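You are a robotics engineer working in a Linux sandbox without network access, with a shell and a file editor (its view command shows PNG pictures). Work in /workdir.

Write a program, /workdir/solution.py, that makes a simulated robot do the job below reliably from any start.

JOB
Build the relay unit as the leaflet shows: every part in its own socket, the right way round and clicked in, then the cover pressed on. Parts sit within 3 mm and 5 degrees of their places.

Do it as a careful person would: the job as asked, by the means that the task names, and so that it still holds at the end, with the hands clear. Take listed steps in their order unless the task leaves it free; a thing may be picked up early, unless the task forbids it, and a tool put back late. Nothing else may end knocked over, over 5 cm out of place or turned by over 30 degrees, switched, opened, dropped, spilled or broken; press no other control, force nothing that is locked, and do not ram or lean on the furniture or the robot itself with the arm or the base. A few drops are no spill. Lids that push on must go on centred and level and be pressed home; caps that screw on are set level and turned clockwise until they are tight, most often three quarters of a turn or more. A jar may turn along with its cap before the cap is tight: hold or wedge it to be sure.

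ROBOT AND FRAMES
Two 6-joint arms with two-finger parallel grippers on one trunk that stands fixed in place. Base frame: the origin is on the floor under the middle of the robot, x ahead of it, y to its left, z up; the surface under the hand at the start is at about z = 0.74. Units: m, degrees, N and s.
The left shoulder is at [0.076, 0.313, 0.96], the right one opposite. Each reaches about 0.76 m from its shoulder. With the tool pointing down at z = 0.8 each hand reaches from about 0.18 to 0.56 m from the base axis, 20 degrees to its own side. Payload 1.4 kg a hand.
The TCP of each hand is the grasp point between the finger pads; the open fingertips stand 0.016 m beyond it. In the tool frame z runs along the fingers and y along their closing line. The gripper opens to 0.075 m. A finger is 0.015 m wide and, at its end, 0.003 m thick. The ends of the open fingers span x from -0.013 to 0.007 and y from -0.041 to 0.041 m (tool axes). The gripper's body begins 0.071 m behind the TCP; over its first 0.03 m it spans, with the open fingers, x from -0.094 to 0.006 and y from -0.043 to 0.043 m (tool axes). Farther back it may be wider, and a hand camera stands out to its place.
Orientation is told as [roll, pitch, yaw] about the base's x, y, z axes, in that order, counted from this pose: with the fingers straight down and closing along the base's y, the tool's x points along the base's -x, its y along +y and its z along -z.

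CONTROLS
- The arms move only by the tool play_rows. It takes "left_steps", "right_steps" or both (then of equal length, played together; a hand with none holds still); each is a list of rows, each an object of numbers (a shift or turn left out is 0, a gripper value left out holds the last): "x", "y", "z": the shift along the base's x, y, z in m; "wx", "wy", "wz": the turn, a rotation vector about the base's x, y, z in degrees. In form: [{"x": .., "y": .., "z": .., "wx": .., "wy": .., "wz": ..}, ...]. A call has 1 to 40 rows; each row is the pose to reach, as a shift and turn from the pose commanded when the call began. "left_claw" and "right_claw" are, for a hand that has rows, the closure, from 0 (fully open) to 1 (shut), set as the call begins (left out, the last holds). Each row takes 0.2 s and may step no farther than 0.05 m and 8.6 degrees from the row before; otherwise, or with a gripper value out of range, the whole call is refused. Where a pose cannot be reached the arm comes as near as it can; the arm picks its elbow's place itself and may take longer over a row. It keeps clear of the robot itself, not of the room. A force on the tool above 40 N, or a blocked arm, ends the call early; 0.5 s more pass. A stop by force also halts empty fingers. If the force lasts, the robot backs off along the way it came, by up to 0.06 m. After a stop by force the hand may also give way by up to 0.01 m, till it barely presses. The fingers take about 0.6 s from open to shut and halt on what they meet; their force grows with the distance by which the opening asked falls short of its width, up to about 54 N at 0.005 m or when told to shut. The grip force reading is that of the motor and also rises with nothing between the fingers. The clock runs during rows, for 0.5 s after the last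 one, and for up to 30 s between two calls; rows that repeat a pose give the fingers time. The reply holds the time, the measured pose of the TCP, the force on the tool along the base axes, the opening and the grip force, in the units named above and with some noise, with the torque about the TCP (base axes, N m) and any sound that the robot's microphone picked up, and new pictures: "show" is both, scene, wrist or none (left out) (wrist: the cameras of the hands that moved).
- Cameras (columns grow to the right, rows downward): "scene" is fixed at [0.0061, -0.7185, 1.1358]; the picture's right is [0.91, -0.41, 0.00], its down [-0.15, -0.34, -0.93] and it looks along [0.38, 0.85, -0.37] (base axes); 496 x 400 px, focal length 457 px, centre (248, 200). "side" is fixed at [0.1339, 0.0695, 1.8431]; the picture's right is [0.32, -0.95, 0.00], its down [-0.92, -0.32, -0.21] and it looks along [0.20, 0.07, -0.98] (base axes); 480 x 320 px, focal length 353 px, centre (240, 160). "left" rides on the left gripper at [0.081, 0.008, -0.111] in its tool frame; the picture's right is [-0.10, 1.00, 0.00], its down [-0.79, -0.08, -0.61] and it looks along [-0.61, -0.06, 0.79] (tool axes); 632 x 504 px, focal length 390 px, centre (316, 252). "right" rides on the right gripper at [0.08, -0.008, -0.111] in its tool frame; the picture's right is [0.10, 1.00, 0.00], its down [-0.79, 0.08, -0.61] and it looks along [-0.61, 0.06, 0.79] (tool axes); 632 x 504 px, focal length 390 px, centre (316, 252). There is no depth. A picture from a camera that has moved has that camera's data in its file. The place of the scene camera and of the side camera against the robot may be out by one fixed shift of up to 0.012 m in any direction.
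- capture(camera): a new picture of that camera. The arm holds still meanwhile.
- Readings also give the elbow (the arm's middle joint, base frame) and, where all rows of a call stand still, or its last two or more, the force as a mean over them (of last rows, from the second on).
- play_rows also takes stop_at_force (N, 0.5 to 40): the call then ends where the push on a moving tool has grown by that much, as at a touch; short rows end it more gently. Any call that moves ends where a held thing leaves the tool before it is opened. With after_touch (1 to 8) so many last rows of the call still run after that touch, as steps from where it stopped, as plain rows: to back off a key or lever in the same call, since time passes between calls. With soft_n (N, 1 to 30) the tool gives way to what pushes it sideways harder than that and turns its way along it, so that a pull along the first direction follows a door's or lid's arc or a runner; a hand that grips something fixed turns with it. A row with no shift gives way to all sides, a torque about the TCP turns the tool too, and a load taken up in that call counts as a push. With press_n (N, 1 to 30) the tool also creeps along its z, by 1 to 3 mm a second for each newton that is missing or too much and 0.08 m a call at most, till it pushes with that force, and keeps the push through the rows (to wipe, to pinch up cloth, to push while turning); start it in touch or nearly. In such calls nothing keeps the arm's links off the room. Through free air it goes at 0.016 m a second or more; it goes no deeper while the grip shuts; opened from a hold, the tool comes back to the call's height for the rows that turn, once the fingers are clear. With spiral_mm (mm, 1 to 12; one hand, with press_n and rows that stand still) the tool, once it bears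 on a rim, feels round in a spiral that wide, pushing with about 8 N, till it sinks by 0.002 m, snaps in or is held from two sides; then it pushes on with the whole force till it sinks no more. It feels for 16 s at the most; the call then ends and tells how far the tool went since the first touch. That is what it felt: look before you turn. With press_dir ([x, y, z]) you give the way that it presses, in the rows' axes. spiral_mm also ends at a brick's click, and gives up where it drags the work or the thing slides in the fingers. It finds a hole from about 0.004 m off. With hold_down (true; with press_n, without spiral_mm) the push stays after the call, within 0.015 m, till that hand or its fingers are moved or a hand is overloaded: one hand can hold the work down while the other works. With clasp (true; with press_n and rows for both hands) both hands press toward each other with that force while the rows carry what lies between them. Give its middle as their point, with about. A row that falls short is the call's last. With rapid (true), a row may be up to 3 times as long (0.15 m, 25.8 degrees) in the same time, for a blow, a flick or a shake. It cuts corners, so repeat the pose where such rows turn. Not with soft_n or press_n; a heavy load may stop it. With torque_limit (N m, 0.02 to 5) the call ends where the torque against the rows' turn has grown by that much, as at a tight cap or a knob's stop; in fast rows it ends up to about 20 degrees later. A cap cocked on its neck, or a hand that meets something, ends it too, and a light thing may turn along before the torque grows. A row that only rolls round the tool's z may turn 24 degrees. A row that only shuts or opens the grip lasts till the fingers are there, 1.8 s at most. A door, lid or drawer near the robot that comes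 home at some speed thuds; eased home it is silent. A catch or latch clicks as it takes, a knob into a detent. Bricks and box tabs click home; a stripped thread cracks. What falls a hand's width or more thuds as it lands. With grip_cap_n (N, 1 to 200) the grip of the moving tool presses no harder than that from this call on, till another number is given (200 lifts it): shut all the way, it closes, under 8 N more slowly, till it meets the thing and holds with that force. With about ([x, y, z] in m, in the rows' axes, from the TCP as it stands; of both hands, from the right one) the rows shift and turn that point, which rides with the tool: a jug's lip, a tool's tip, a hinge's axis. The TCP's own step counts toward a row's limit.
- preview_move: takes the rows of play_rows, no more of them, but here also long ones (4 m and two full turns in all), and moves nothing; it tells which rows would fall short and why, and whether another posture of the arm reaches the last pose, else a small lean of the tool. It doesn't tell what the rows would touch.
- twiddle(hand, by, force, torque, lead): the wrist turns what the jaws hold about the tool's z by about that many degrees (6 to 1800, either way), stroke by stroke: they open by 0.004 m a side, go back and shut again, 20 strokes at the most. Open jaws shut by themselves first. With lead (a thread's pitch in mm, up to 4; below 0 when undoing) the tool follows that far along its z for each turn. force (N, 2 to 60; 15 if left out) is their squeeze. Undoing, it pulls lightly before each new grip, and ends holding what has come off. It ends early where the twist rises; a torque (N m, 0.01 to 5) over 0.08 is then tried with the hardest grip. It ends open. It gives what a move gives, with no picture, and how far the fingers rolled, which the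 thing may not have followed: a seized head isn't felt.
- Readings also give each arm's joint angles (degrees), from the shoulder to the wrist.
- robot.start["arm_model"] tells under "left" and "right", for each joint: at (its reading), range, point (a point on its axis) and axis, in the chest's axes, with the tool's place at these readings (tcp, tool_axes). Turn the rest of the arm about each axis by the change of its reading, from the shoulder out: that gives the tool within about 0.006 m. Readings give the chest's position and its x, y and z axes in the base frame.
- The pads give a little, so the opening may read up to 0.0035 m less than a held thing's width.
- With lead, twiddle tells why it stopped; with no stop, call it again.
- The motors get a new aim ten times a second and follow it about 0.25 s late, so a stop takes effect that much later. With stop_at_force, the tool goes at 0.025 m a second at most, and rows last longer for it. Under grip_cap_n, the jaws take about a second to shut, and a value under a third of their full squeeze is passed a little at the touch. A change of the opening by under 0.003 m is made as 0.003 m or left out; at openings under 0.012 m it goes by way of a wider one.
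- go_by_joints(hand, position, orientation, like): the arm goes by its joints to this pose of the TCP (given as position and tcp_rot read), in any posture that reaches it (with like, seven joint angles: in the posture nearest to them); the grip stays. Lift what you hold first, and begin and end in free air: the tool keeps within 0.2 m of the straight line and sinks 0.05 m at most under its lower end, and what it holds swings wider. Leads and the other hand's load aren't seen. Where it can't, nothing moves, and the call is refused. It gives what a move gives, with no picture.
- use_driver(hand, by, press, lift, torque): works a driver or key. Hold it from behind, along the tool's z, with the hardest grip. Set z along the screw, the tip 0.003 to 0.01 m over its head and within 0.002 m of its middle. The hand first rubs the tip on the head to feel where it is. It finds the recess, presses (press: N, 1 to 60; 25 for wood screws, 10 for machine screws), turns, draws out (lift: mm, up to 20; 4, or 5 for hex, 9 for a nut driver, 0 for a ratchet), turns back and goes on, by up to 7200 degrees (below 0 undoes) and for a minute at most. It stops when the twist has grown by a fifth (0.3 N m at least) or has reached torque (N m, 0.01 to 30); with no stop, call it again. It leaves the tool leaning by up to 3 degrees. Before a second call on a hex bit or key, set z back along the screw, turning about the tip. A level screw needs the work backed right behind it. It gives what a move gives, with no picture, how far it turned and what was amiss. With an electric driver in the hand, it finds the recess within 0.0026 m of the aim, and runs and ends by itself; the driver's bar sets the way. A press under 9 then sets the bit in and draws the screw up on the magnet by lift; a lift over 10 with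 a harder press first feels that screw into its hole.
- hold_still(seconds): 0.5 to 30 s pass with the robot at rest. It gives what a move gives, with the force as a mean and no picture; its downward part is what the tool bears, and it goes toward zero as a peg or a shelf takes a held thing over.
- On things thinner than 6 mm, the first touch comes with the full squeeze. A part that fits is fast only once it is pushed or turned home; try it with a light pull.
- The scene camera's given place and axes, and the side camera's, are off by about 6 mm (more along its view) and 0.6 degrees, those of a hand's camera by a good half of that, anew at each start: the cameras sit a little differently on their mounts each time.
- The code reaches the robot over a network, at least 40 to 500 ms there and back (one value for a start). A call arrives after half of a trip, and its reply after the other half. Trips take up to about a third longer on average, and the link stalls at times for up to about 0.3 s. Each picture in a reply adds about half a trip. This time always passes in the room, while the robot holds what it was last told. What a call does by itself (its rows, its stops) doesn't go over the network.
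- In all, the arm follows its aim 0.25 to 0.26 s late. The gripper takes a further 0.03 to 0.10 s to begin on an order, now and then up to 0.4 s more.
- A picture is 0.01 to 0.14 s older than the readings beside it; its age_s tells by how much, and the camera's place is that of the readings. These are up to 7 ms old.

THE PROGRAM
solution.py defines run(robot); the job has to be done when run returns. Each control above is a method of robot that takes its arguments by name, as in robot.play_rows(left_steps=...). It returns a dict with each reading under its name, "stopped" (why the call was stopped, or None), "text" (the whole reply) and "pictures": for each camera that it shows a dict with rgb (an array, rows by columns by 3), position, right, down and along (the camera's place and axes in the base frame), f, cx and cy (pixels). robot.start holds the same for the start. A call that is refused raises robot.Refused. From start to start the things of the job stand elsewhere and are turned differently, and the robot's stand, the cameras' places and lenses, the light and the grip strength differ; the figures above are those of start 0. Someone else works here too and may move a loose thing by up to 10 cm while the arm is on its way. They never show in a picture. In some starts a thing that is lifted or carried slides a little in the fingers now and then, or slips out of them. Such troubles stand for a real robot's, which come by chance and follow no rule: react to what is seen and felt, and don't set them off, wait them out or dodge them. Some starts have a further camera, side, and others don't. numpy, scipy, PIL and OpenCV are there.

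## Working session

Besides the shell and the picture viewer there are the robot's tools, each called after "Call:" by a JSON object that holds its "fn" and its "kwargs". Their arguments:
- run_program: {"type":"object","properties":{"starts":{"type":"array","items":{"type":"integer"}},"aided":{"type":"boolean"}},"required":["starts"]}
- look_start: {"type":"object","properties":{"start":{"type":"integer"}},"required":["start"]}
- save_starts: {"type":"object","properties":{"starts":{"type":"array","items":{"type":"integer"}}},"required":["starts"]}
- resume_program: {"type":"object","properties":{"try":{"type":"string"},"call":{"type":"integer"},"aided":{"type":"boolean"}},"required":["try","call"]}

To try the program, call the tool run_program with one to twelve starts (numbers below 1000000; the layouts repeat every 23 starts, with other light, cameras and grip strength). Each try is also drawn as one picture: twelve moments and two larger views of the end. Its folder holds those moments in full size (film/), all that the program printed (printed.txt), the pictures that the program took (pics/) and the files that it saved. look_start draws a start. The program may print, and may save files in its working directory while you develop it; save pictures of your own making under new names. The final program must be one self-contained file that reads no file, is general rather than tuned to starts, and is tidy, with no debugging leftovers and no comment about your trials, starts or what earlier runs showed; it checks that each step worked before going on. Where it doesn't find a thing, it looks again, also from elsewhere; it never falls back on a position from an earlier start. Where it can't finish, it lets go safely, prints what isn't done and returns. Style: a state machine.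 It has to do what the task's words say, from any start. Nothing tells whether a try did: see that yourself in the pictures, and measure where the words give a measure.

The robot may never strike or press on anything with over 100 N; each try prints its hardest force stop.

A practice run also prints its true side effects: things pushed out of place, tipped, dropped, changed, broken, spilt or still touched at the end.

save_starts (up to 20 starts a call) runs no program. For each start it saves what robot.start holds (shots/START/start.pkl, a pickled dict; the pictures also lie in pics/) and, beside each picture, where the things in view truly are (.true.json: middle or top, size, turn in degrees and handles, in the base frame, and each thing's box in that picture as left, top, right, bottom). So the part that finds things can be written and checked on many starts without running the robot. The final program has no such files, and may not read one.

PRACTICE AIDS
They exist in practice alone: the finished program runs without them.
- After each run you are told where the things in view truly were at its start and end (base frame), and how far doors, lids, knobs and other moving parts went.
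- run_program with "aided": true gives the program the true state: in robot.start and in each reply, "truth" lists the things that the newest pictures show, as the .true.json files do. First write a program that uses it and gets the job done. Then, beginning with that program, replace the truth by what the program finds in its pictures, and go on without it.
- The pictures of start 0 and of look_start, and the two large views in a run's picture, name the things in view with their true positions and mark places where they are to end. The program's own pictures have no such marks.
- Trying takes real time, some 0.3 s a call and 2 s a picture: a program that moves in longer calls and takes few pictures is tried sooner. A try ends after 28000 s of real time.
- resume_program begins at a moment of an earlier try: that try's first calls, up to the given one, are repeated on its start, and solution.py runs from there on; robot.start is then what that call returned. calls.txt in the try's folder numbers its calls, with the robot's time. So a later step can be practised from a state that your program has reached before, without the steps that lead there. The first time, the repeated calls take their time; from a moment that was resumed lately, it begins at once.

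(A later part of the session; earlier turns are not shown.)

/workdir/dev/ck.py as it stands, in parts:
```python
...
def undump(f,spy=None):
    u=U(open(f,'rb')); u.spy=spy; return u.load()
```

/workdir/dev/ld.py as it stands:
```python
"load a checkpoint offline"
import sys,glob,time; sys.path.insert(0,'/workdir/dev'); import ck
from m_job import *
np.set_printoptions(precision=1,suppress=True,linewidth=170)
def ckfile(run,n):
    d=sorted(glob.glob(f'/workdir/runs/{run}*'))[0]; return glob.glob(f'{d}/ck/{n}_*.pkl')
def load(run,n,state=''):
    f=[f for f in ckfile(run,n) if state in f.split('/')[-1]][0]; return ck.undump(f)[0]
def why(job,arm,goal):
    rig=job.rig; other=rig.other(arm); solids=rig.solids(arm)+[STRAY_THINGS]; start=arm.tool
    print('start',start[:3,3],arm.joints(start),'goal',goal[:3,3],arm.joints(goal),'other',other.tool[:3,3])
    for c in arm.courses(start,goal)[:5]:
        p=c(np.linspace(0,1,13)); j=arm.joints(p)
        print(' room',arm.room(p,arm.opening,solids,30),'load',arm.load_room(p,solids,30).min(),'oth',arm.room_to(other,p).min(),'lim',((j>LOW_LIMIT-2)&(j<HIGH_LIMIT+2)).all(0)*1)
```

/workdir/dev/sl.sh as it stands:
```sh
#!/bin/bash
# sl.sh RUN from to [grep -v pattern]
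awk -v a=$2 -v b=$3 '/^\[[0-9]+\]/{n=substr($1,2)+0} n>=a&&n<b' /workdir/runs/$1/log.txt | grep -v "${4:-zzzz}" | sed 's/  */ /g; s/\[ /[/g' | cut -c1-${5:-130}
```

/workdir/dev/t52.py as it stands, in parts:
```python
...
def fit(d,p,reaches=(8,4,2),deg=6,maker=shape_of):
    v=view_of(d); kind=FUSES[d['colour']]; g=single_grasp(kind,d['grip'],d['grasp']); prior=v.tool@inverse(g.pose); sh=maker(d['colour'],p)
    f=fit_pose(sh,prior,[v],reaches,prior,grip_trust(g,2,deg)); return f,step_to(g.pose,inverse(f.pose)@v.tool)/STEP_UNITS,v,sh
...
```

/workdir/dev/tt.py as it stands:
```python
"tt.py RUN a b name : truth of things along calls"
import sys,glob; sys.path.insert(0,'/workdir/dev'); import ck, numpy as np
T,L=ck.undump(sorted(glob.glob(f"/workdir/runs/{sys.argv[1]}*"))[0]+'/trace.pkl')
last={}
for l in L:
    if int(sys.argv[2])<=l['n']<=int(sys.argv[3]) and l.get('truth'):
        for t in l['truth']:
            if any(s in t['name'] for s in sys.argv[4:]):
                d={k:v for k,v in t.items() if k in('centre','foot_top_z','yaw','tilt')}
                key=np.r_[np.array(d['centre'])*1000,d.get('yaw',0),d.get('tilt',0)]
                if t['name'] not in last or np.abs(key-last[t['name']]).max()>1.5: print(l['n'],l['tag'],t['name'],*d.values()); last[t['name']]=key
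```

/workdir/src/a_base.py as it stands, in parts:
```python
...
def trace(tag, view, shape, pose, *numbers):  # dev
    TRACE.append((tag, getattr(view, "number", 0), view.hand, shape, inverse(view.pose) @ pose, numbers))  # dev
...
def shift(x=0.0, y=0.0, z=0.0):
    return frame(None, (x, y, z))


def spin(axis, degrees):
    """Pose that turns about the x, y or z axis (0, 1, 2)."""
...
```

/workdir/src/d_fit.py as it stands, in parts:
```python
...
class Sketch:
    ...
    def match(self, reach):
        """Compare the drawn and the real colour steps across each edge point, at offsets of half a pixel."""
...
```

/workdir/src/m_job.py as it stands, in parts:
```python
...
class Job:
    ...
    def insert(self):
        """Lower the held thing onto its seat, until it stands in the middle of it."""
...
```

```bash
cd /workdir/dev; cat > t54.py <<'E'
from t52 import *
p=dict(bl=18.1,bt=4.6,b0=6.6,c0=17.6,cl=18.9,ct=5.1,c1=19,x=4.72,w=5.1,t=.7)
A=[d for d in data if d['grip']==1]
for d in A[::2]:
    row=[]
    for a in (-20,-12,-6,0,6,12,20):
        e=dict(d); e['grasp']=d['grasp']@shift(z=14)@spin(1,a)@shift(z=-14)
        row.append(fit(e,p,(8,4,2),0.2)[0].quality)
    f,s,*_=fit(d,p,(8,4,2),0.2); f2=fit(d,p,(8,4,2),6)
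    print(d['run'][-1],d['n'],np.round(np.array(row)*100).astype(int),s,'free %.2f %.1f'%(f2[0].quality,f2[1][4]))
E
python t54.py
```

```text
0 367 [36 44 81 93 93 90 90] [-0.1  0.  -0.   0.   0.  -0. ] free 0.93 0.0
0 375 [66 78 82 82 82 83 79] [ 1.4 -0.2 -2.3  0.1 -0.  -0. ] free 0.82 -2.1
0 443 [77 79 73 75 66 63 61] [-0.2  0.   1.2 -0.  -0.   0. ] free 0.78 -2.4
0 493 [69 77 85 83 70 67 63] [ 3.2 -0.3 -3.7  0.3 -0.1 -0.2] free 0.85 -2.9
0 503 [71 76 79 74 62 58 54] [ 1.8 -0.2 -1.2  0.3 -0.1 -0.1] free 0.78 -3.3
0 572 [72 78 75 73 64 65 58] [ 1.1 -0.  -1.   0.  -0.1 -0. ] free 0.78 -3.0
2 369 [66 78 78 78 77 81 61] [-0.5  0.   0.4  0.   0.  -0. ] free 0.78 1.1
2 375 [58 77 81 89 89 89 84] [-0.5 -0.  -0.5 -0.  -0.   0. ] free 0.89 -0.5
2 421 [72 81 87 93 93 92 87] [ 0.5 -0.  -0.7 -0.  -0.   0. ] free 0.93 -1.7
3 400 [38 89 88 94 94 93 89] [ 0.4  0.  -0.2  0.  -0.  -0. ] free 0.94 -0.7
3 408 [65 73 80 82 81 82 72] [ 0.3  0.  -0.3  0.  -0.  -0. ] free 0.82 -0.9
3 454 [84 80 74 71 72 73 74] [ 0.3 -0.   0.6 -0.  -0.   0. ] free 0.70 -0.8
3 588 [83 80 80 68 64 51 54] [ 1.  -0.  -0.3  0.   0.  -0.1] free 0.63 1.0
3 595 [75 81 84 74 73 65 67] [ 0.5 -0.   0.3  0.  -0.  -0. ] free 0.74 -0.2
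3 672 [80 79 82 79 63 63 64] [ 0.3 -0.   1.3  0.1 -0.1 -0. ] free 0.82 -2.7
3 785 [58 63 67 64 59 59 39] [ 1.4 -0.1 -1.3 -0.1 -0.  -0.1] free 0.64 -1.5
3 870 [79 77 83 81 80 82 81] [ 0.5  0.1 -0.9  0.  -0.  -0. ] free 0.81 -1.8
7 382 [82 86 89 92 85 78 78] [ 1.4  0.  -1.3 -0.1 -0.1 -0. ] free 0.92 -1.5
7 396 [75 79 86 85 79 78 75] [ 0.4 -0.1  0.7 -0.  -0.  -0. ] free 0.86 -2.0
7 579 [81 80 79 69 66 73 70] [ 0.2 -0.  -0.1  0.   0.  -0. ] free 0.67 1.0
```

```bash
cd /workdir; cat > dev/t55.py <<'E'
import glob,re,numpy as np,sys
for d in sorted(sum((glob.glob(f'/workdir/runs/{r}*') for r in sys.argv[1:]),[])):
    prev=''
    for l in open(d+'/log.txt'):
        m=re.match(r'\[(\d+)\] \d+s (\w+) ?(.*)',l)
        if m: prev,cur,first=(cur[1] if 'cur' in dir() else ''),(m[1],m[2],m[3]),True
        if l.strip().startswith('held'):
            v=np.array(re.findall(r'-?\d+\.?\d*',l),float)
            if np.linalg.norm(v[1:4])>2.5 or abs(v[5])>7.5: print(d[-10:],prev,*cur,'first' if first else '',v[0],v[[1,3,5]])
            first=False
E
python dev/t55.py 032; dev/sl.sh 032_start3 682 830 'zzz' 110 | grep -v "^ meet\|^ thing" | head -90
```

```text
032_start0 hold 230 insert blue relay  0.72 [-1.1  2.6  2.9]
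032_start0 pick 291 hold orange relay first 0.85 [-5.5  4.9 -1.2]
032_start0 pick 396 hold yellow fuse first 0.86 [-3.4 -2.3 -3.6]
032_start0 hand_over 492 hold blue fuse first 0.84 [ 3.1 -1.8 -3.9]
032_start0 pick 525 hold green fuse first 0.84 [ 2.6 -2.8 -0.7]
032_start0 hand_over 676 hold terminal block first 0.8 [ 1.9 -2.5 -0.8]
032_start0 hand_over 749 hold terminal block first 0.81 [ 2.1 -2.6 -0.3]
032_start0 pick 856 hold terminal block first 0.78 [ 4.7 -3.3 -1.7]
032_start0 pick 874 hold terminal block first 0.66 [ 2.7 -9.2  9.9]
032_start0 hand_over 893 hold terminal block first 0.85 [ 1.7 -2.5 -0. ]
032_start0 pick 999 hold radio module first 0.7 [ 2.1  1.9 -0.4]
032_start2 hand_over 288 hold orange relay first 0.89 [ 2.6 -3.  -0.7]
032_start2 pick 470 hold blue fuse first 0.47 [ 1.5  2.9 -4.8]
032_start2 pick 491 hold blue fuse first 0.47 [ -0.3   4.  -17.2]
032_start3 pick 587 hold yellow fuse first 0.7 [ 2.9 -1.1 -5. ]
032_start3 pick 749 hold green fuse first 0.46 [ 2.3 -4.9  8.4]
032_start3 hand_over 916 hold terminal block first 0.83 [ 1.4 -2.5 -0.3]
032_start3 pick 1003 hold terminal block first 0.74 [ 2.1 -2.5 -0.4]
032_start3 pick 1228 hold terminal block first 0.82 [ 1.8 -1.8 -1.3]
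032_start7 hold 47 insert board first 0.8 [-0.7 -2.9  0.5]
032_start7 pick 307 hold orange relay first 0.86 [ 3.9 -3.4  0.5]
032_start7 hold 308 set_down orange relay first 0.88 [ 2.  -3.2 -0. ]
032_start7 pick 526 hold yellow fuse first 0.78 [ 1.8 -2.5  1.2]
032_start7 hand_over 576 hold yellow fuse first 0.78 [ 2.7 -1.4 -4.5]
032_start7 pick 776 hold blue fuse first 0.81 [ 2.2 -1.3 -1.9]
[682] 531s choose green fuse
[682] 531s inspect green fuse
 first 128.40 0.84 [-0. 1. -0.] [661. -166.7 742.2]
 review 541.43 0.89 [-0. 1. -0.]
[688] 538s pick green fuse
[688] 538s drag green fuse
 drag right tilt 32.00 [-40. 0. 0.] [18.6 0. 1.7] [10.6 68.5 59.2 26.1 -11.8 96.1]
 dragged [-1.8 -0.5 0.6] [-39.3 -4. -2.7]
[698] 542s choose green fuse
[698] 542s inspect green fuse
 first 35.09 0.82 [-0. 1. -0.] [623.8 -168.9 742.2]
 review 425.62 0.88 [-0. 1. -0.]
[703] 547s pick green fuse
 plan right pick 6.08 tilt 30.00 grasp 2.22 19.00 26.00
 close in 14 [-0.3 -1.5 -1.6] 1.45 0.20
 close in 14 [2.2 -0.3 0.8] 2.33 0.36
 close in 14 [-1.2 -1. -1. ] 1.65 0.39
 close in 14 [-0.9 -1.1 -1.2] 1.51 0.35
 down [-1.8 0.8 -0.5] 2.50
 gripped 0.00 of 19.00 off [1.9 -0.3 -0.6 -0.2 -0. -0.1]
TROUBLE 716 pick the fingers did not close on the green fuse as they should
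[716] 553s recover green fuse
[718] 554s choose green fuse
[718] 554s inspect green fuse
 first 79.30 0.83 [-0. 1. -0.] [640.3 -179.6 742.2]
 review 427.65 0.90 [-0. 1. -0.]
[722] 559s pick green fuse
[722] 559s drag green fuse
 drag right tilt 28.00 [-24. 0. 0.] [16.9 0. 1.6] [15.8 68. 58.2 30.2 -4.1 -83.6]
 dragged [-1.9 -1.1 1.6] [-22.6 0.4 -3.4]
[733] 564s choose green fuse
[733] 564s inspect green fuse
 first 46.21 0.83 [-0. 1. -0.] [619.4 -181.5 742.4]
 review 380.74 0.85 [-0. 1. -0.]
[737] 569s pick green fuse
 plan right pick 7.02 tilt 15.00 grasp 1.36 19.00 26.00
 close in 14 [-1.2 2.2 -2.4] 2.26 0.39
 close in 14 [-0.6 2.1 0.9] 2.26 0.46
 close in 14 [-0.1 0.6 1.3] 0.78 0.27
 down [0.7 0.9 0.1] 2.50
 gripped 20.50 of 19.00 off [1. 0.3 0.2 -0.2 0.2 -0.1]
[749] 574s hold green fuse
 held 0.46 [2.3 -0. -4.9 -0.2 8.4 0.2]
 plan right hand over 7.02
[750] 575s hand_over green fuse
 close in 22 [3. -1.5 -0.1] 2.94 1.47
 close in 22 [-0.2 1.2 0.2] 0.46 0.71
 close in 0 [1.3 -9.6 -1. ] 4.39 0.79
 close in 0 [3. -10. -0.2] 5.70 3.19
 close in 0 [2.7 -9. -0.7] 4.71 3.05
 close in 0 [2.6 -8.8 -0.3] 4.94 2.62
 close in 0 [2.3 -8.8 -0. ] 5.02 2.50
 close in 0 [-2.6 9.1 2.1] 3.66 0.79
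 gripped 7.20 of 4.50 off [1.3 1.7 9.4 -0.5 -0.6 0.3]
[784] 598s hold green fuse
 held 0.67 [0.7 -0.1 -0.6 0. 1. -0.1]
 plan left None inf
[785] 599s put_aside green fuse
[789] 603s choose green fuse
[789] 603s search green fuse
[794] 609s choose green fuse
[794] 609s inspect green fuse
 first 109.22 0.88 [0. 1. -0.] [298.3 93.7 742.1]
 review 502.78 0.78 [-0. 1. -0.]
 review 835.26 0.91 [-0. 1. -0.]
[801] 617s pick green fuse
 plan right hand over 6.77 tilt 0.00 grasp 0.87 19.00 0.00
 close in 14 [-1. -1. -0.8] 1.42 0.40
 close in 14 [-0.6 -1.9 -1.5] 2.03 0.39
 close in 14 [0.1 0.3 1.3] 0.30 0.13
 down [-0.1 0.4 -0.7] 2.50
 gripped 17.50 of 19.00 off [-0.3 -0.3 0.7 0.1 -0. -0.1]
[816] 625s hold green fuse
 held 0.77 [1.5 -0. 0.2 -0. -2.2 0. ]
 plan right None inf
[817] 625s put_aside green fuse
[821] 629s choose green fuse
[821] 629s search green fuse
[823] 631s choose green fuse
[823] 631s inspect green fuse
 first 221.70 0.78 [0. 1. -0.] [288. 3.3 742.2]
 review 488.90 0.81 [-0. 1. -0.]
[828] 638s pick green fuse
 plan right hand over 6.20 tilt 0.00 grasp 1.76 19.00 0.00
 close in 14 [-2.3 -0.8 -2.8] 2.45 0.40
 close in 14 [0.7 -1.2 -0.4] 1.35 0.39
 close in 14 [0.9 -1. 0.1] 1.31 0.11
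 down [-0.3 1. -1.2] 2.50
 gripped 17.40 of 19.00 off [-0.5 0.8 1.2 -0. -0.2 0.1]
```

```bash
cd /workdir; dev/sl.sh 032_start3 983 1094 'zzz' 110 | grep -v "^ thing" | awk '/^ meet/{c++; if(c>12&&c<=200&&c%16>=4) next} {print}' | head -70; python dev/tt.py 032_start3 1000 1100 terminal | tail -22
```

```text
[983] 755s choose terminal block
[983] 755s inspect terminal block
 first 136.62 0.85 [-0. 1. 0.] [578.5 75.7 746.9]
 review 416.52 0.85 [-0. 1. 0.]
[989] 766s pick terminal block
 plan left hand over 8.76 tilt 30.00 grasp 0.53 16.00 0.00
 close in 14 [0.8 1.5 -0.8] 1.47 2.94
 close in 14 [-1. 2. -1.6] 2.25 2.09
 close in 14 [-0.4 0.3 -0.4] 0.57 2.41
 down [-0.8 0.4 -0.9] 2.50
 gripped 15.00 of 16.00 off [0.8 0.7 0.6 -0.2 0.1 0.4]
[1003] 773s hold terminal block
 held 0.74 [2.1 0.1 -2.5 0. -0.4 0.1]
 plan left hand over 4.17
[1004] 774s hand_over terminal block
 meet r False 250 0.33 [-4.4 -1.2 -4.6]
 meet l False 45 0.51 [0.9 0.3 2.7]
 meet l True 138 0.77 [0.1 -0.3 5.2]
 meet r True 189 0.48 [-1.6 0.5 2.7]
 meet r False 176 0.37 [-1.9 -1.6 -4.2]
 meet l False 8 0.78 [-1.9 3.7 0.6]
 meet l True 122 0.73 [0.1 -0.1 3.5]
 meet r True 206 0.51 [1.8 1.4 5.5]
 close in 22 [1.8 1.1 1.1] 2.17 0.93
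 meet r False 260 0.33 [0.2 -2.1 -6.7]
 meet l False 44 0.85 [-2.8 -0.5 0.3]
 meet l True 124 0.70 [0.1 -0.3 3.2]
 meet r True 212 0.54 [1.8 -1.3 4.5]
 close in 22 [0.3 1.1 0.5] 0.89 0.50
 meet r True 227 0.55 [0. -0.4 3.7]
 close in 0 [-0.1 4.5 -0.1] 1.67 1.22
 meet r False 173 0.29 [-0.3 0.6 -1.9]
 meet l False 23 0.69 [-1.2 0.2 -1.1]
 meet l True 126 0.65 [0. 0.1 2.5]
 close in 0 [0.9 4.1 -1.9] 0.44 0.85
 close in 0 [0.9 2.9 -3. ] 1.87 1.71
 close in 0 [1. 2.9 -2.4] 1.31 1.74
 gripped 0.00 of 16.00 off [-1.9 0.1 -3.6 0.4 1.7 -0.2]
TROUBLE 1028 hand_over the fingers did not close on the terminal block as they should
[1028] 791s recover terminal block
[1028] 791s hold terminal block
 held 0.65 [0.7 0.1 -0.9 0.1 -0. -0. ]
 plan left hand over 3.10
[1029] 792s hand_over terminal block
 meet r True 192 0.40 [-0.6 -0. 2.5]
 meet r False 220 0.58 [-5.4 -6.6 6.8]
 meet l False 65 0.74 [-1.4 -1.9 2.1]
 meet l True 123 0.69 [-0. -0.2 1.2]
 close in 22 [1.4 0.1 2.7] 3.01 0.76
 close in 22 [-0.3 -0.2 -0.1] 0.26 0.99
 close in 0 [4. 2.7 1.9] 4.52 1.91
 meet r True 234 0.41 [0.2 -1.7 -0.2]
 close in 0 [-0.4 1.8 -1. ] 0.80 0.53
 gripped 0.00 of 16.00 off [-0. -0.7 -2. 0.4 0.1 -0.4]
TROUBLE 1048 hand_over the fingers did not close on the terminal block as they should
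[1048] 806s recover terminal block
[1048] 806s hold terminal block
 held 0.71 [0.5 0.1 -0.3 -0.1 -1.2 0.2]
 plan left hand over 3.02
[1049] 807s hand_over terminal block
 meet r False 233 0.37 [-4. -1.6 -2.4]
 meet l False 51 0.49 [-1.1 0.5 0.7]
 meet l True 140 0.74 [-0.1 -0.2 1. ]
 close in 22 [1.5 1.9 0.1] 1.41 1.18
 close in 22 [0.8 2. 0.9] 1.65 0.23
 meet r True 216 0.54 [2. -0.1 0.5]
 close in 22 [-0.3 -1.7 -1.7] 2.18 1.09
 meet r False 214 0.30 [-0.9 2.7 -1.4]
 meet l False 31 0.76 [-2.7 0.9 1.7]
 meet l True 124 0.68 [0.1 0.1 1.1]
1095 inspect terminal block [0.627, -0.233, 0.747] -22.0 90 [0.74, 0.754]
1095 inspect terminal block [0.283, 0.097, 0.747] 48.0 90 [0.74, 0.754]
1096 inspect terminal block [0.391, 0.14, 0.775] -89.0 0 [0.765, 0.784]
1096 inspect terminal block [0.391, 0.172, 0.775] -90.0 0 [0.765, 0.784]
1096 inspect terminal block [0.627, -0.233, 0.747] -22.0 90 [0.74, 0.754]
1096 inspect terminal block [0.283, 0.097, 0.747] 48.0 90 [0.74, 0.754]
1097 inspect terminal block [0.391, 0.14, 0.775] -89.0 0 [0.765, 0.784]
1097 inspect terminal block [0.391, 0.172, 0.775] -90.0 0 [0.765, 0.784]
1097 inspect terminal block [0.627, -0.233, 0.747] -22.0 90 [0.74, 0.754]
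1097 inspect terminal block [0.283, 0.097, 0.747] 48.0 90 [0.74, 0.754]
1098 inspect terminal block [0.391, 0.14, 0.775] -89.0 0 [0.765, 0.784]
1098 inspect terminal block [0.391, 0.172, 0.775] -90.0 0 [0.765, 0.784]
1098 inspect terminal block [0.627, -0.233, 0.747] -22.0 90 [0.74, 0.754]
1098 inspect terminal block [0.283, 0.097, 0.747] 48.0 90 [0.74, 0.754]
1099 inspect terminal block [0.391, 0.14, 0.775] -89.0 0 [0.765, 0.784]
1099 inspect terminal block [0.391, 0.172, 0.775] -90.0 0 [0.765, 0.784]
1099 inspect terminal block [0.627, -0.233, 0.747] -22.0 90 [0.74, 0.754]
1099 inspect terminal block [0.283, 0.097, 0.747] 48.0 90 [0.74, 0.754]
1100 inspect terminal block [0.391, 0.14, 0.775] -89.0 0 [0.765, 0.784]
1100 inspect terminal block [0.391, 0.172, 0.775] -90.0 0 [0.765, 0.784]
1100 inspect terminal block [0.627, -0.233, 0.747] -22.0 90 [0.74, 0.754]
1100 inspect terminal block [0.283, 0.097, 0.747] 48.0 90 [0.74, 0.754]
```

```bash
cd /workdir; python dev/tr.py 032_start3 1004 1008 1009 1011 1012 1027 z=500 full=1 c=3
```

```text
(no output)
```

View /workdir/view/a.png

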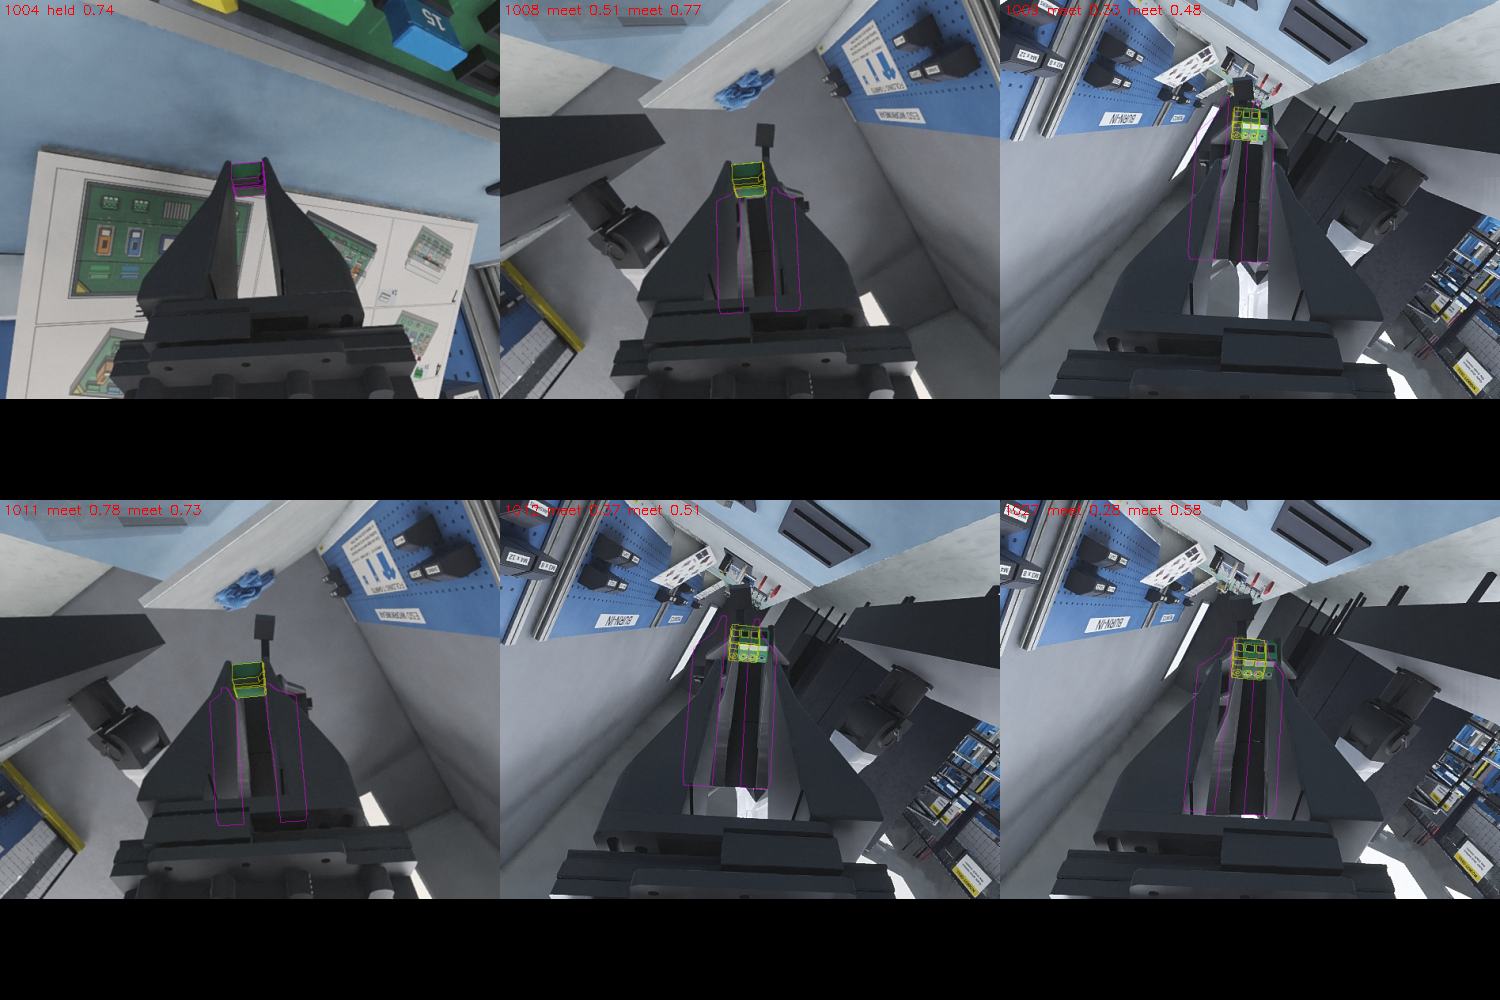

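```bash
cd /workdir; dev/sl.sh 032_start3 1252 1470 'zzz' 110 | grep -v "^ thing\|^ meet\|^ held\|^ close in\|choose" | head -90; python dev/tt.py 032_start3 1252 1440 terminal | awk '$5+0>-1{print}' | grep -v "0.391, 0.1[47]\|0.391, 0.0[56]" | head -50
```

```text
[1252] 947s insert terminal block
 lowered [0.8 0.2 4.2 1.3 -0. -0.1] 0.81 [-2.3 2.8 3.7] 0
[1262] 953s push terminal block
 leant [0.8 0.4 4.1 1.4 0. -0. ] [-0.7 0.8 9.1]
[1266] 955s hold terminal block
 plan left insert 3.18
[1267] 956s insert terminal block
 lowered [0.7 3.4 1.9 4.2 -0.4 0.1] 3.47 [0.8 0.2 2.1] 0
 lowered [0.5 0.5 3.4 0.8 -0.1 -0.1] 0.55 [-0.6 0. 3.7] 0
[1291] 969s push terminal block
 leant [0.6 0.5 3.3 0.3 0. -0.3] [-0.8 0.2 9.3]
TROUBLE 1294 push the terminal block did not go in
[1294] 971s recover terminal block
[1296] 972s hold terminal block
 plan left set down 7.18
[1297] 973s set_down terminal block
[1304] 977s inspect terminal block
 first 438.85 0.86 [-0. -0. 1.] [284.2 2.8 747.5]
[1308] 981s pick terminal block
 plan right insert 2.26 tilt 0.00 grasp 0.32 14.00 0.00
 down [-0.3 -0.7 -0.5] 0.00
 gripped 13.10 of 14.00 off [-0.5 -0.6 0.5 0. 0.1 -0.1]
[1319] 987s hold terminal block
 plan right insert 1.24
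[1320] 988s insert terminal block
 lowered [0.1 -0.2 3.4 0.1 -0.3 0.1] 0.16 [0.5 1.4 3. ] 0
[1335] 999s push terminal block
 leant [0.1 -0.1 3.4 0. -0.4 0.2] [-1. -1.6 8.8]
[1339] 1002s hold terminal block
 plan right insert 1.26
[1340] 1002s insert terminal block
 lowered [0.4 0.8 3.2 0.3 0.4 -0.1] 0.81 [1.6 2.3 2.1] 0
[1352] 1009s push terminal block
 leant [0.4 0.8 3.2 0.2 0.5 0. ] [-0.6 -0.2 9.5]
TROUBLE 1355 push the terminal block did not go in
[1355] 1011s recover terminal block
[1357] 1013s hold terminal block
 plan right set down 3.75
[1358] 1013s set_down terminal block
[1364] 1017s inspect terminal block
 first 362.10 0.86 [0. -0. 1.] [285.6 -0.6 747.9]
[1366] 1020s pick terminal block
 plan left insert 0.98 tilt 0.00 grasp 0.32 14.00 0.00
 down [-1.3 -0.6 0.3] 0.00
 gripped 13.00 of 14.00 off [-0.6 -1.4 -0.3 -0.2 -0.1 0.1]
[1375] 1025s hold terminal block
 plan left insert 0.52
[1376] 1026s insert terminal block
 lowered [0.6 -0.2 3.8 0.4 0.3 -0.1] 0.59 [0.9 0.7 3.5] 0
[1386] 1032s push terminal block
 leant [0.7 -0.1 3.3 0.4 0.4 -0.2] [0.4 0.7 10.3]
[1390] 1034s hold terminal block
 plan left insert 0.52
[1391] 1035s insert terminal block
 lowered [-0.9 1.3 3.3 0.6 -0.5 0.3] 1.37 [0.1 0.3 3.1] 0
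[1399] 1039s push terminal block
 leant [-1. 1.3 3.6 0.5 -0.6 0.3] [-0.1 0.3 9.6]
TROUBLE 1402 push the terminal block did not go in
[1402] 1041s recover terminal block
[1404] 1042s put_aside terminal block
[1408] 1045s search terminal block
[1410] 1046s inspect terminal block
 first 277.94 0.87 [0. -0. 1.] [285. 105.7 746.4]
[1413] 1050s pick terminal block
 plan right insert 3.23 tilt 0.00 grasp 0.35 16.00 0.00
 down [0.6 -0.8 -0.2] 0.00
 gripped 15.00 of 16.00 off [0.2 -0.9 0.2 0. 0.1 0.3]
[1423] 1055s hold terminal block
 plan right insert 1.63
[1424] 1056s insert terminal block
 lowered [-0.8 0.6 2.6 0.6 -0.1 0.1] 0.81 [-1.1 -0.9 1.8] 0
[1430] 1061s push terminal block
 leant [-0.1 1.3 -1.8 0.2 -0.5 0. ] [0.3 -0.6 8.3]
[1432] 1063s release terminal block
[1435] 1064s inspect heat sink
 first 134.23 0.76 [-0.3 1. -0.1] [477.3 510. 750.6]
 review 160.98 0.72 [-0.3 0.9 -0. ]
 review 213.54 0.77 [-0.4 0.9 -0. ]
 review 22.85 0.57 [-0.3 0.9 -0. ]
[1445] 1075s inspect heat sink
 first 9.33 0.66 [0.1 1. 0.1] [477.9 509.3 748.4]
 review 189.41 0.56 [0.1 0.8 -0.6]
 review 68.38 0.27 [0.1 0.8 -0.6]
 review 73.15 0.19 [0.1 0.8 -0.6]
[1454] 1086s inspect heat sink
 first 33.27 0.70 [0.1 1. 0.1] [484.8 514.2 737.7]
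 review 138.03 0.45 [0.1 1. 0.1]
 review 128.32 0.54 [0. 1. 0.]
 review 79.21 0.45 [0. 1. 0.]
[1463] 1094s search heat sink
1252 hold terminal block [0.397, -0.01, 0.873] -165.0 31 [0.86, 0.885]
1253 insert terminal block [0.39, 0.027, 0.801] -90.0 2 [0.791, 0.811]
1254 insert terminal block [0.39, 0.027, 0.801] -90.0 2 [0.791, 0.811]
1255 insert terminal block [0.391, 0.026, 0.789] -90.0 2 [0.78, 0.799]
1256 insert terminal block [0.391, 0.026, 0.789] -90.0 2 [0.779, 0.799]
1257 insert terminal block [0.39, 0.028, 0.788] -90.0 0 [0.779, 0.798]
1258 insert terminal block [0.39, 0.028, 0.788] -90.0 0 [0.779, 0.798]
1259 insert terminal block [0.389, 0.029, 0.788] -90.0 1 [0.778, 0.797]
1260 insert terminal block [0.389, 0.029, 0.788] -90.0 1 [0.778, 0.797]
1261 insert terminal block [0.389, 0.027, 0.78] -90.0 1 [0.771, 0.79]
1262 insert terminal block [0.389, 0.027, 0.78] -90.0 1 [0.771, 0.79]
1263 push terminal block [0.389, 0.027, 0.78] -90.0 1 [0.771, 0.79]
1264 push terminal block [0.389, 0.027, 0.78] -90.0 1 [0.771, 0.79]
1265 push terminal block [0.389, 0.027, 0.78] -90.0 1 [0.771, 0.79]
1266 push terminal block [0.387, 0.029, 0.796] -90.0 1 [0.787, 0.806]
1267 hold terminal block [0.387, 0.029, 0.796] -90.0 1 [0.787, 0.806]
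1268 insert terminal block [0.387, 0.029, 0.801] -90.0 1 [0.791, 0.81]
1269 insert terminal block [0.387, 0.029, 0.801] -90.0 1 [0.791, 0.81]
1270 insert terminal block [0.391, 0.027, 0.793] -90.0 1 [0.783, 0.802]
1271 insert terminal block [0.391, 0.027, 0.793] -90.0 1 [0.783, 0.802]
1272 insert terminal block [0.388, 0.029, 0.789] -90.0 2 [0.779, 0.799]
1273 insert terminal block [0.388, 0.029, 0.789] -90.0 2 [0.779, 0.799]
1274 insert terminal block [0.389, 0.028, 0.79] -90.0 2 [0.78, 0.8]
1275 insert terminal block [0.389, 0.028, 0.79] -90.0 2 [0.78, 0.8]
1276 insert terminal block [0.391, 0.028, 0.779] -90.0 1 [0.769, 0.788]
1277 insert terminal block [0.391, 0.028, 0.779] -90.0 1 [0.769, 0.788]
1278 insert terminal block [0.388, 0.027, 0.788] -90.0 5 [0.778, 0.798]
1279 insert terminal block [0.388, 0.027, 0.788] -90.0 5 [0.778, 0.798]
1280 insert terminal block [0.389, 0.029, 0.789] -90.0 3 [0.779, 0.799]
1281 insert terminal block [0.389, 0.029, 0.789] -90.0 3 [0.779, 0.799]
1282 insert terminal block [0.389, 0.027, 0.789] -90.0 1 [0.779, 0.798]
1283 insert terminal block [0.389, 0.027, 0.789] -90.0 1 [0.779, 0.798]
1284 insert terminal block [0.387, 0.028, 0.788] -90.0 1 [0.778, 0.798]
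1285 insert terminal block [0.387, 0.028, 0.788] -90.0 1 [0.778, 0.798]
1286 insert terminal block [0.387, 0.029, 0.789] -90.0 2 [0.779, 0.799]
1287 insert terminal block [0.387, 0.029, 0.789] -90.0 2 [0.779, 0.799]
1288 insert terminal block [0.388, 0.028, 0.789] -90.0 2 [0.78, 0.799]
1289 insert terminal block [0.388, 0.028, 0.789] -90.0 2 [0.78, 0.799]
1290 insert terminal block [0.389, 0.028, 0.78] -90.0 2 [0.771, 0.79]
1291 insert terminal block [0.389, 0.028, 0.78] -90.0 2 [0.771, 0.79]
1292 push terminal block [0.389, 0.028, 0.78] -90.0 2 [0.77, 0.79]
1293 push terminal block [0.389, 0.028, 0.78] -90.0 2 [0.77, 0.79]
1294 push terminal block [0.389, 0.027, 0.781] -90.0 2 [0.771, 0.791]
1295 recover terminal block [0.389, 0.028, 0.781] -90.0 2 [0.771, 0.79]
1296 recover terminal block [0.386, 0.029, 0.809] -90.0 3 [0.799, 0.819]
1297 hold terminal block [0.387, 0.029, 0.809] -90.0 3 [0.799, 0.819]
1298 set_down terminal block [0.282, -0.005, 0.782] 119.0 2 [0.772, 0.792]
1299 set_down terminal block [0.282, -0.005, 0.782] 119.0 2 [0.772, 0.792]
1300 set_down terminal block [0.282, -0.005, 0.782] 119.0 2 [0.772, 0.792]
1301 set_down terminal block [0.28, -0.007, 0.762] 118.0 1 [0.753, 0.772]
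```

```bash
cd /workdir; cat > dev/hz.py <<'E'
"hz.py RUN.. : vision height minus true height of the held thing when it is lowered"
import sys,glob,re,collections; sys.path.insert(0,'/workdir/dev'); import ck, numpy as np
res=collections.defaultdict(list)
for r in sys.argv[1:]:
  for d in sorted(glob.glob(f"/workdir/runs/{r}*")):
    T,L=ck.undump(d+'/trace.pkl'); by={l['n']:l for l in L}; low=None
    for l in open(d+'/log.txt'):
        if 'lowered' in l: low=np.array(re.findall(r'-?\d+\.?\d*',l),float)
        if 'gripped' in l: w=float(l.split()[3])
        m=re.match(r'\[(\d+)\] \d+s push (.*)',l)
        if m and m[2] not in('board','cover'):
            n=int(m[1]); e=by.get(n)
            if not e or not e.get('truth'): continue
            e2=by[n-1]; h=[k for k in e2['kw'] if k.endswith('steps')][0][:-6]; key={'module':'radio'}.get(m[2].split()[-1],m[2].split()[-1])
            p=np.array(e2[h+'_position']); t=min((t for t in e['truth'] if key in t['name'] and 'board' not in t['name']),key=lambda t:np.linalg.norm(np.array(t['centre'])-p),default=None)
            if t: res[key,w].append((d[-1]+h[0]+str(n),round(low[2]-(1000*np.mean(t['foot_top_z'])-765-{'relay':15.6,'fuse':9.4,'block':9.4,'sink':10,'radio':7.1}[key]),1)))
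for k,v in sorted(res.items()): print(k,'mean %.1f'%np.mean([x[1] for x in v]),' '.join(f'{a}:{b}' for a,b in v)[:330])
E
python dev/hz.py 032;  python dev/tr.py 032_start3 1262 1335 1386 1430 925 977 z=420 tag=held m=10 c=3
```

```text
('block', 14.0) mean -2.9 0l637:-4.0 0l687:-3.1 0l770:-2.5 0l810:-2.8 0l828:-2.3 3l925:-3.3 3r1335:-2.7 3r1352:-2.9 3l1386:-2.3 3l1399:-2.8
('block', 16.0) mean -1.7 0r910:-2.9 0r927:-2.5 3l977:-0.2 3l1153:-0.1 3l1262:-1.9 3l1291:-2.7 3r1430:-1.5
('fuse', 4.5) mean -1.6 0l377:-2.1 0l449:-1.4 0l505:-0.3 0l584:-1.3 2l377:-1.4 2l431:-1.7 3l410:-1.4 3l466:-0.8 3l484:-1.2 3l502:-1.4 3l522:-1.3 3l540:-2.0 3l558:-1.5 3l597:-2.7 3l613:-2.2 3l629:-3.6 3l676:-0.6 3l876:-1.9 7l398:-0.9 7l585:-1.9 7l613:-2.6
('radio', 19.3) mean -1.2 0l1013:-1.9 3l1557:-0.6
('relay', 13.0) mean 1.2 0l127:1.3 0l188:1.1 0r265:1.1 0r329:1.3 2l125:1.1 2l200:1.4 3l119:0.9 3l191:1.3 3r248:0.9 3r308:0.9 7l144:1.5 7l173:1.3 7l259:1.0
('relay', 29.0) mean 1.2 2l248:0.7 2r300:1.6 7l338:1.4
('sink', 20.0) mean -1.4 0l965:-1.4 0l978:-1.1 3l1488:-1.8
```

View /workdir/view/a.png

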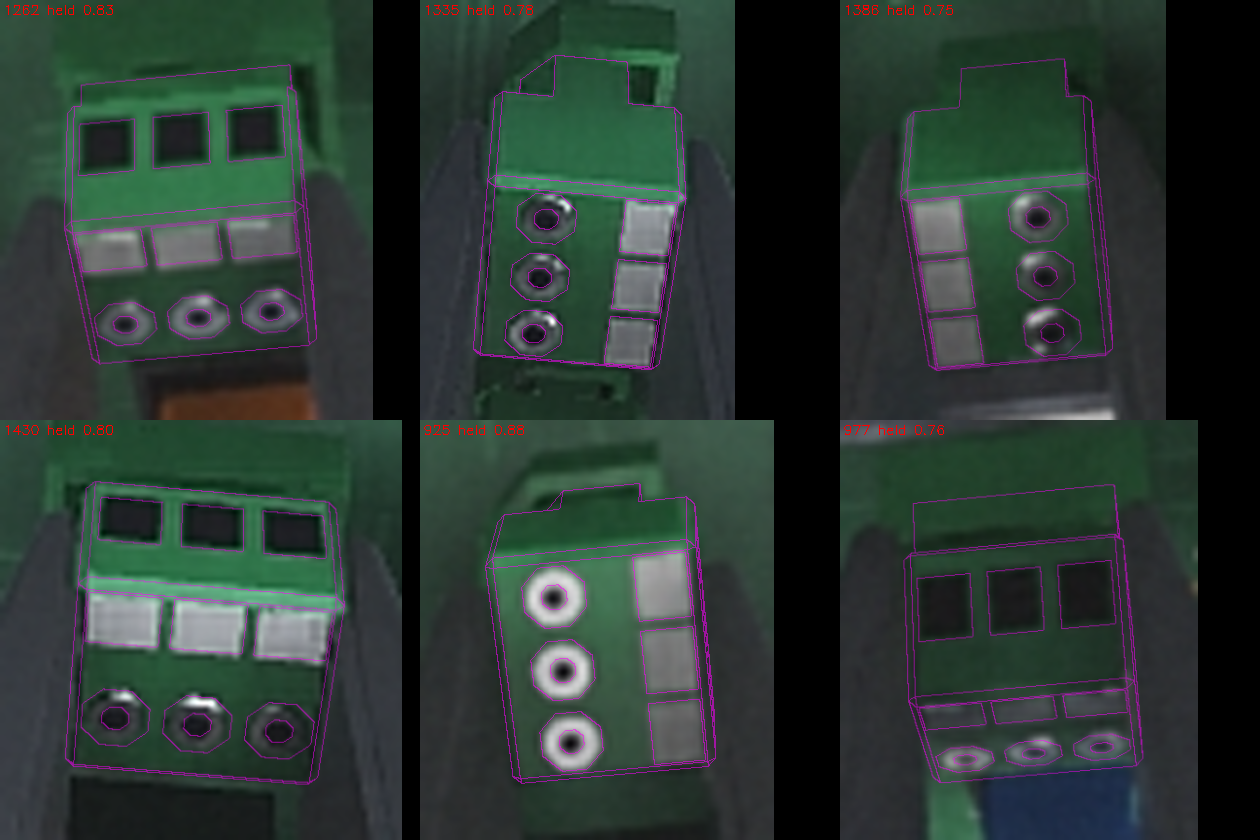

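```bash
cd /workdir; python dev/tr.py 032_start3 1438 1440 1442 1444 1448 1450 1457 1467 z=350 m=25 c=4; python dev/tt.py 032_start3 1435 1467 sink | head -3; dev/sl.sh 032_start3 1463 1480 zzz | head -8; sed -n 1,178p src/g_parts.py
```

```text
1435 release heat sink [0.483, 0.496, 0.754] 107.0 20 [0.739, 0.769]
[1463] 1094s choose heat sink
[1463] 1094s search heat sink
[1465] 1097s choose heat sink
[1465] 1097s inspect heat sink
 first 208.10 0.89 [-0.3 -0. 0.9] [476.3 508.4 753.9]
[1467] 1100s pick heat sink
 plan left insert 0.90 tilt 4.53 grasp 0.24 20.00 0.00
 thing heat sink 0.93 [0.8 -1.2 0.2 -0.1 -0.4 0.2]
from f_bench import *

# ----------------------------------------------------------------------------- recognising the small parts

# For paints without a colour: least and most brightness, play in tint (fixed and by brightness), weight.
NEUTRAL = {"black": (0, 78, 14, 0.0, 0.6), "white": (115, 300, 4, 0.11, 0.5), "metal": (50, 300, 4, 0.2, 0.3),
           "fin": (70, 300, 4, 0.16, 0.4), "shade": (0, 170, 6, 0.16, 0.4)}


def soft(x):
    return 0.5 + 0.5 * np.tanh(x / 2)


def grey_and_tint(rgb):
    """Brightness and the two components of colour."""
    red, green, blue = np.moveaxis(np.asarray(rgb, np.float32), -1, 0)
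    return (red + green + blue) / 3, (2 * red - green - blue) * 0.408, (green - blue) * 0.707


def likeness(rgb, paint):
    """How much colours look like a paint in some light, from 0 to 1."""
    grey, u, v = grey_and_tint(rgb)
    if paint in NEUTRAL:
        low, high, play, share, _ = NEUTRAL[paint]
        tint = (u * u + v * v) / (play + share * grey) ** 2
        return soft((grey - low + 20) / 10) * soft((high - grey) / 10) * np.exp(-0.5 * tint)
    level, a, b = grey_and_tint(PAINT[paint])
    size = math.hypot(a, b)
    along, across = (u * a + v * b) / size, (v * a - u * b) / size
    if paint == "orange":
        across = across - np.clip(across, 0, 0.55 * soft((grey - 150) / 8) * np.abs(along))
    return np.exp(-0.5 * (across / (4 + 0.17 * np.abs(along))) ** 2) * soft((along - 8 - 0.3 * grey * size / level) / 4)


def expected_paints(view, things, window):
    """Number in PAINT of the paint that known things show at each pixel: -1 for none, -2 behind a blocker."""
    back, names = inverse(view.pose), list(PAINT)
    table = [names.index(paint) for shape, _ in things for paint in shape.paints]
    table += [-2] * sum(len(shape.paints) for shape, _ in view.blockers) + [-1]
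    return np.array(table)[view.draw([(shape, back @ pose) for shape, pose in things] + view.blockers, window, 1)]


def widen(mask, by):
    return cv2.dilate(mask.astype(np.uint8), np.ones((2 * by + 1, 2 * by + 1), np.uint8)) > 0


class Evidence:
    """For each pixel round a spot of a view: how much more it looks like a paint than like the known things there."""

    def __init__(self, view, middle, radius, things):
        distance = np.linalg.norm(middle - view.pose[:3, 3])
        self.view = view = view.shrunk(max(1, round(view.focal * radius / distance / 30)))
        self.area = (view.focal / max(carry(inverse(view.pose), middle)[2], 30.0)) ** 2
        self.spot, reach = view.project(middle), 1.7 * radius * math.sqrt(self.area) + 3
        low, high = np.clip([self.spot - reach, self.spot + reach], 0, view.size).astype(int)
        self.window, self.maps = (*low, *high), {}
        self.valid = (high - low > reach).all()
        if not self.valid:
            return
        self.rgb = view.smooth[low[1]:high[1], low[0]:high[0]] / view.gain.astype(np.float32)
        paints = expected_paints(view, things, self.window)
        self.free = ~widen(paints == -2, 1)
        rows, columns = np.indices(paints.shape)
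        outside = np.hypot(columns + low[0] - self.spot[0], rows + low[1] - self.spot[1]) > 0.62 * reach
        self.usual = np.zeros(paints.shape, np.float32)
        self.shown = (self.free & ~outside).sum() / (math.pi * (0.62 * reach) ** 2)
        self.odd = ((paints == -1) & outside & (self.rgb[..., 2] < 1.1 * self.rgb[..., 0])).sum() / outside.sum()
        for paint in np.unique(paints[self.free]):
            own = (paints == paint) & self.free
            samples, near = self.rgb[own & outside], widen(own, 2)
            if len(samples) < 5:
                samples = np.array([MAT if paint < 0 else list(PAINT.values())[paint]], np.float32)
            self.usual[near] = np.maximum(self.usual[near], self.alike(self.rgb[near], samples[::len(samples) // 24 + 1] + 1))

    @staticmethod
    def alike(colours, samples):
        """How well colours pass for the samples, in the same light or in a shadow."""
        dots, powers = colours @ samples.T, (samples ** 2).sum(1)
        scale = np.clip(dots / powers, 0.6, 1.08)
        gaps = (colours ** 2).sum(1, keepdims=True) - 2 * scale * dots + scale ** 2 * powers
        return np.minimum(1, 3 * (np.exp(-0.5 * gaps / 6 ** 2) * np.minimum(scale, 1) ** 3).mean(1))

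    def of(self, paint):
        if paint not in self.maps:
            weight = NEUTRAL[paint][-1] if paint in NEUTRAL else 0.6
            self.maps[paint] = (np.log((weight * likeness(self.rgb, paint) + 0.03) / (self.usual + 0.03)) - 0.4) * self.free
        return self.maps[paint]

    def layers(self, shape, pose, fine):
        """The shape's paints, and for each the share of every pixel that it covers."""
        paints = list(dict.fromkeys(shape.paints))
        faces = self.view.draw([(shape, inverse(self.view.pose) @ pose)], self.window, fine)
        table = np.eye(len(paints) + 1, len(paints), dtype=np.float32)[[paints.index(p) for p in shape.paints] + [-1]]
        return paints, cv2.resize(table[faces], self.free.shape[::-1], interpolation=cv2.INTER_AREA)

    def score(self, shape, pose):
        """Evidence for a shape at a pose, in square mm."""
        paints, layers = self.layers(shape, pose, 2)
        return sum((self.of(paint) * layers[..., i]).sum() for i, paint in enumerate(paints)) / self.area

    def slide(self, shape, pose):
        """The best score over level shifts of a shape, and the pose that has it."""
        paints, layers = self.layers(shape, pose, 1)
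        left, top, width, height = cv2.boundingRect((layers.sum(2) > 0).astype(np.uint8))
        if width == 0:
            return -1e9, pose
        field = np.dstack([self.of(paint) for paint in paints]).astype(np.float32)
        scores = cv2.matchTemplate(field, layers[top:top + height, left:left + width], cv2.TM_CCORR)
        _, score, _, spot = cv2.minMaxLoc(scores)
        middle = carry(pose, shape.middle)
        moved = self.view.ground(self.view.project(middle) + spot - (left, top), middle[2])
        return score / self.area, shift(*moved - middle) @ pose


def distinct(tried, count, degrees):
    """The best few of some (score, pose) pairs that differ in their turn."""
    kept = []
    for score, pose in sorted(tried, key=lambda pair: -pair[0]):
        if len(kept) < count and all(apart(pose, other)[1] > degrees for _, other in kept):
            kept.append((score, pose))
    return kept


def lying_poses(kind, evidence, floor, closely):
    """The likeliest ways in which a part lies at the evidence's spot; closely, it may also lean on something."""
    shape = kind.shape

    def attempt(rot):
        middle = evidence.view.ground(evidence.spot, floor - ((shape.points - shape.middle) @ rot[2]).min())
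        return evidence.slide(shape, frame(rot, middle - rot @ shape.middle))

    def climb(best, axes, degrees):
        steps = [spin(axis, sign * degrees)[:3, :3] for axis in axes for sign in (-1, 1)]
        return max([best] + [attempt(step @ best[1][:3, :3]) for step in steps], key=lambda pair: pair[0])

    turns = [(spin(2, yaw) @ face)[:3, :3] for number, face in enumerate(RESTING[:6 if len(kind.twins) == 1 else 4])
             for yaw in range(0, 360 // (len(kind.twins) if number < 2 else 1), 20)]
    flat = [climb(pair, [2], 7) for pair in distinct(map(attempt, turns), 12 if closely else 3, 25)]
    if not closely:
        return [pose for _, pose in flat]
    leaning = [max([attempt(pose[:3, :3] @ spin(axis, angle)[:3, :3]) for axis in range(3) if abs(pose[2, axis]) < 0.5
                    for angle in (-35, -18, 18, 35)], key=lambda pair: pair[0]) for _, pose in flat]
    leaning = [climb(climb(pair, range(3), 9), range(3), 5) for pair in distinct(leaning, 4, 20)]
    return [pose for _, pose in distinct(flat, 6, 20) + distinct(leaning, 3, 20)]


def about_middle(kind, pose, mm, degrees):
    """Covariance of a pose whose middle and turn are known to these deviations along and about the base's axes."""
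    level = step_map(shift(*-carry(pose, kind.shape.middle)) @ pose)
    return level @ np.linalg.inv(stiffness(mm, degrees)) @ level.T


class Guess:
    """One way of explaining a part: its kind, its pose with covariance, and its evidence from the views so far."""

    def __init__(self, kind, pose, doubt):
        self.kind, self.pose, self.doubt = kind, pose, doubt
        self.score, self.latest, self.quality = 0.0, 0.0, 0.0

    def same(self, other):
        return self.kind is other.kind and any(apart(self.pose @ twin, other.pose)[1] < 15 for twin in self.kind.twins)

    def follow(self, view, evidence, error, slide):
        """Take in a view whose camera is known to error mm."""
        shape = self.kind.shape
        doubt = self.doubt + about_middle(self.kind, self.pose, error, 0.4 * error)
        starts = [self.pose, evidence.slide(shape, self.pose)[1]] if slide else [self.pose]
        starts = starts[:1] if apart(starts[0], starts[-1])[0] < 1.5 else starts
        fits = [fit_pose(shape, start, [view], (6, 3, 2), self.pose, np.linalg.inv(doubt)) for start in starts]
        scores = [evidence.score(shape, fit.pose) + EDGE_WORTH * self.kind.radius * (fit.quality - 0.7) for fit in fits]
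        fit = fits[int(np.argmax(scores))]
        self.pose, self.quality, self.latest = fit.pose, fit.quality, max(scores)
        self.score += self.latest
        self.doubt = np.linalg.inv(np.linalg.inv(doubt) + fit.info / 4)
        return self


EDGE_WORTH = 60.0
```

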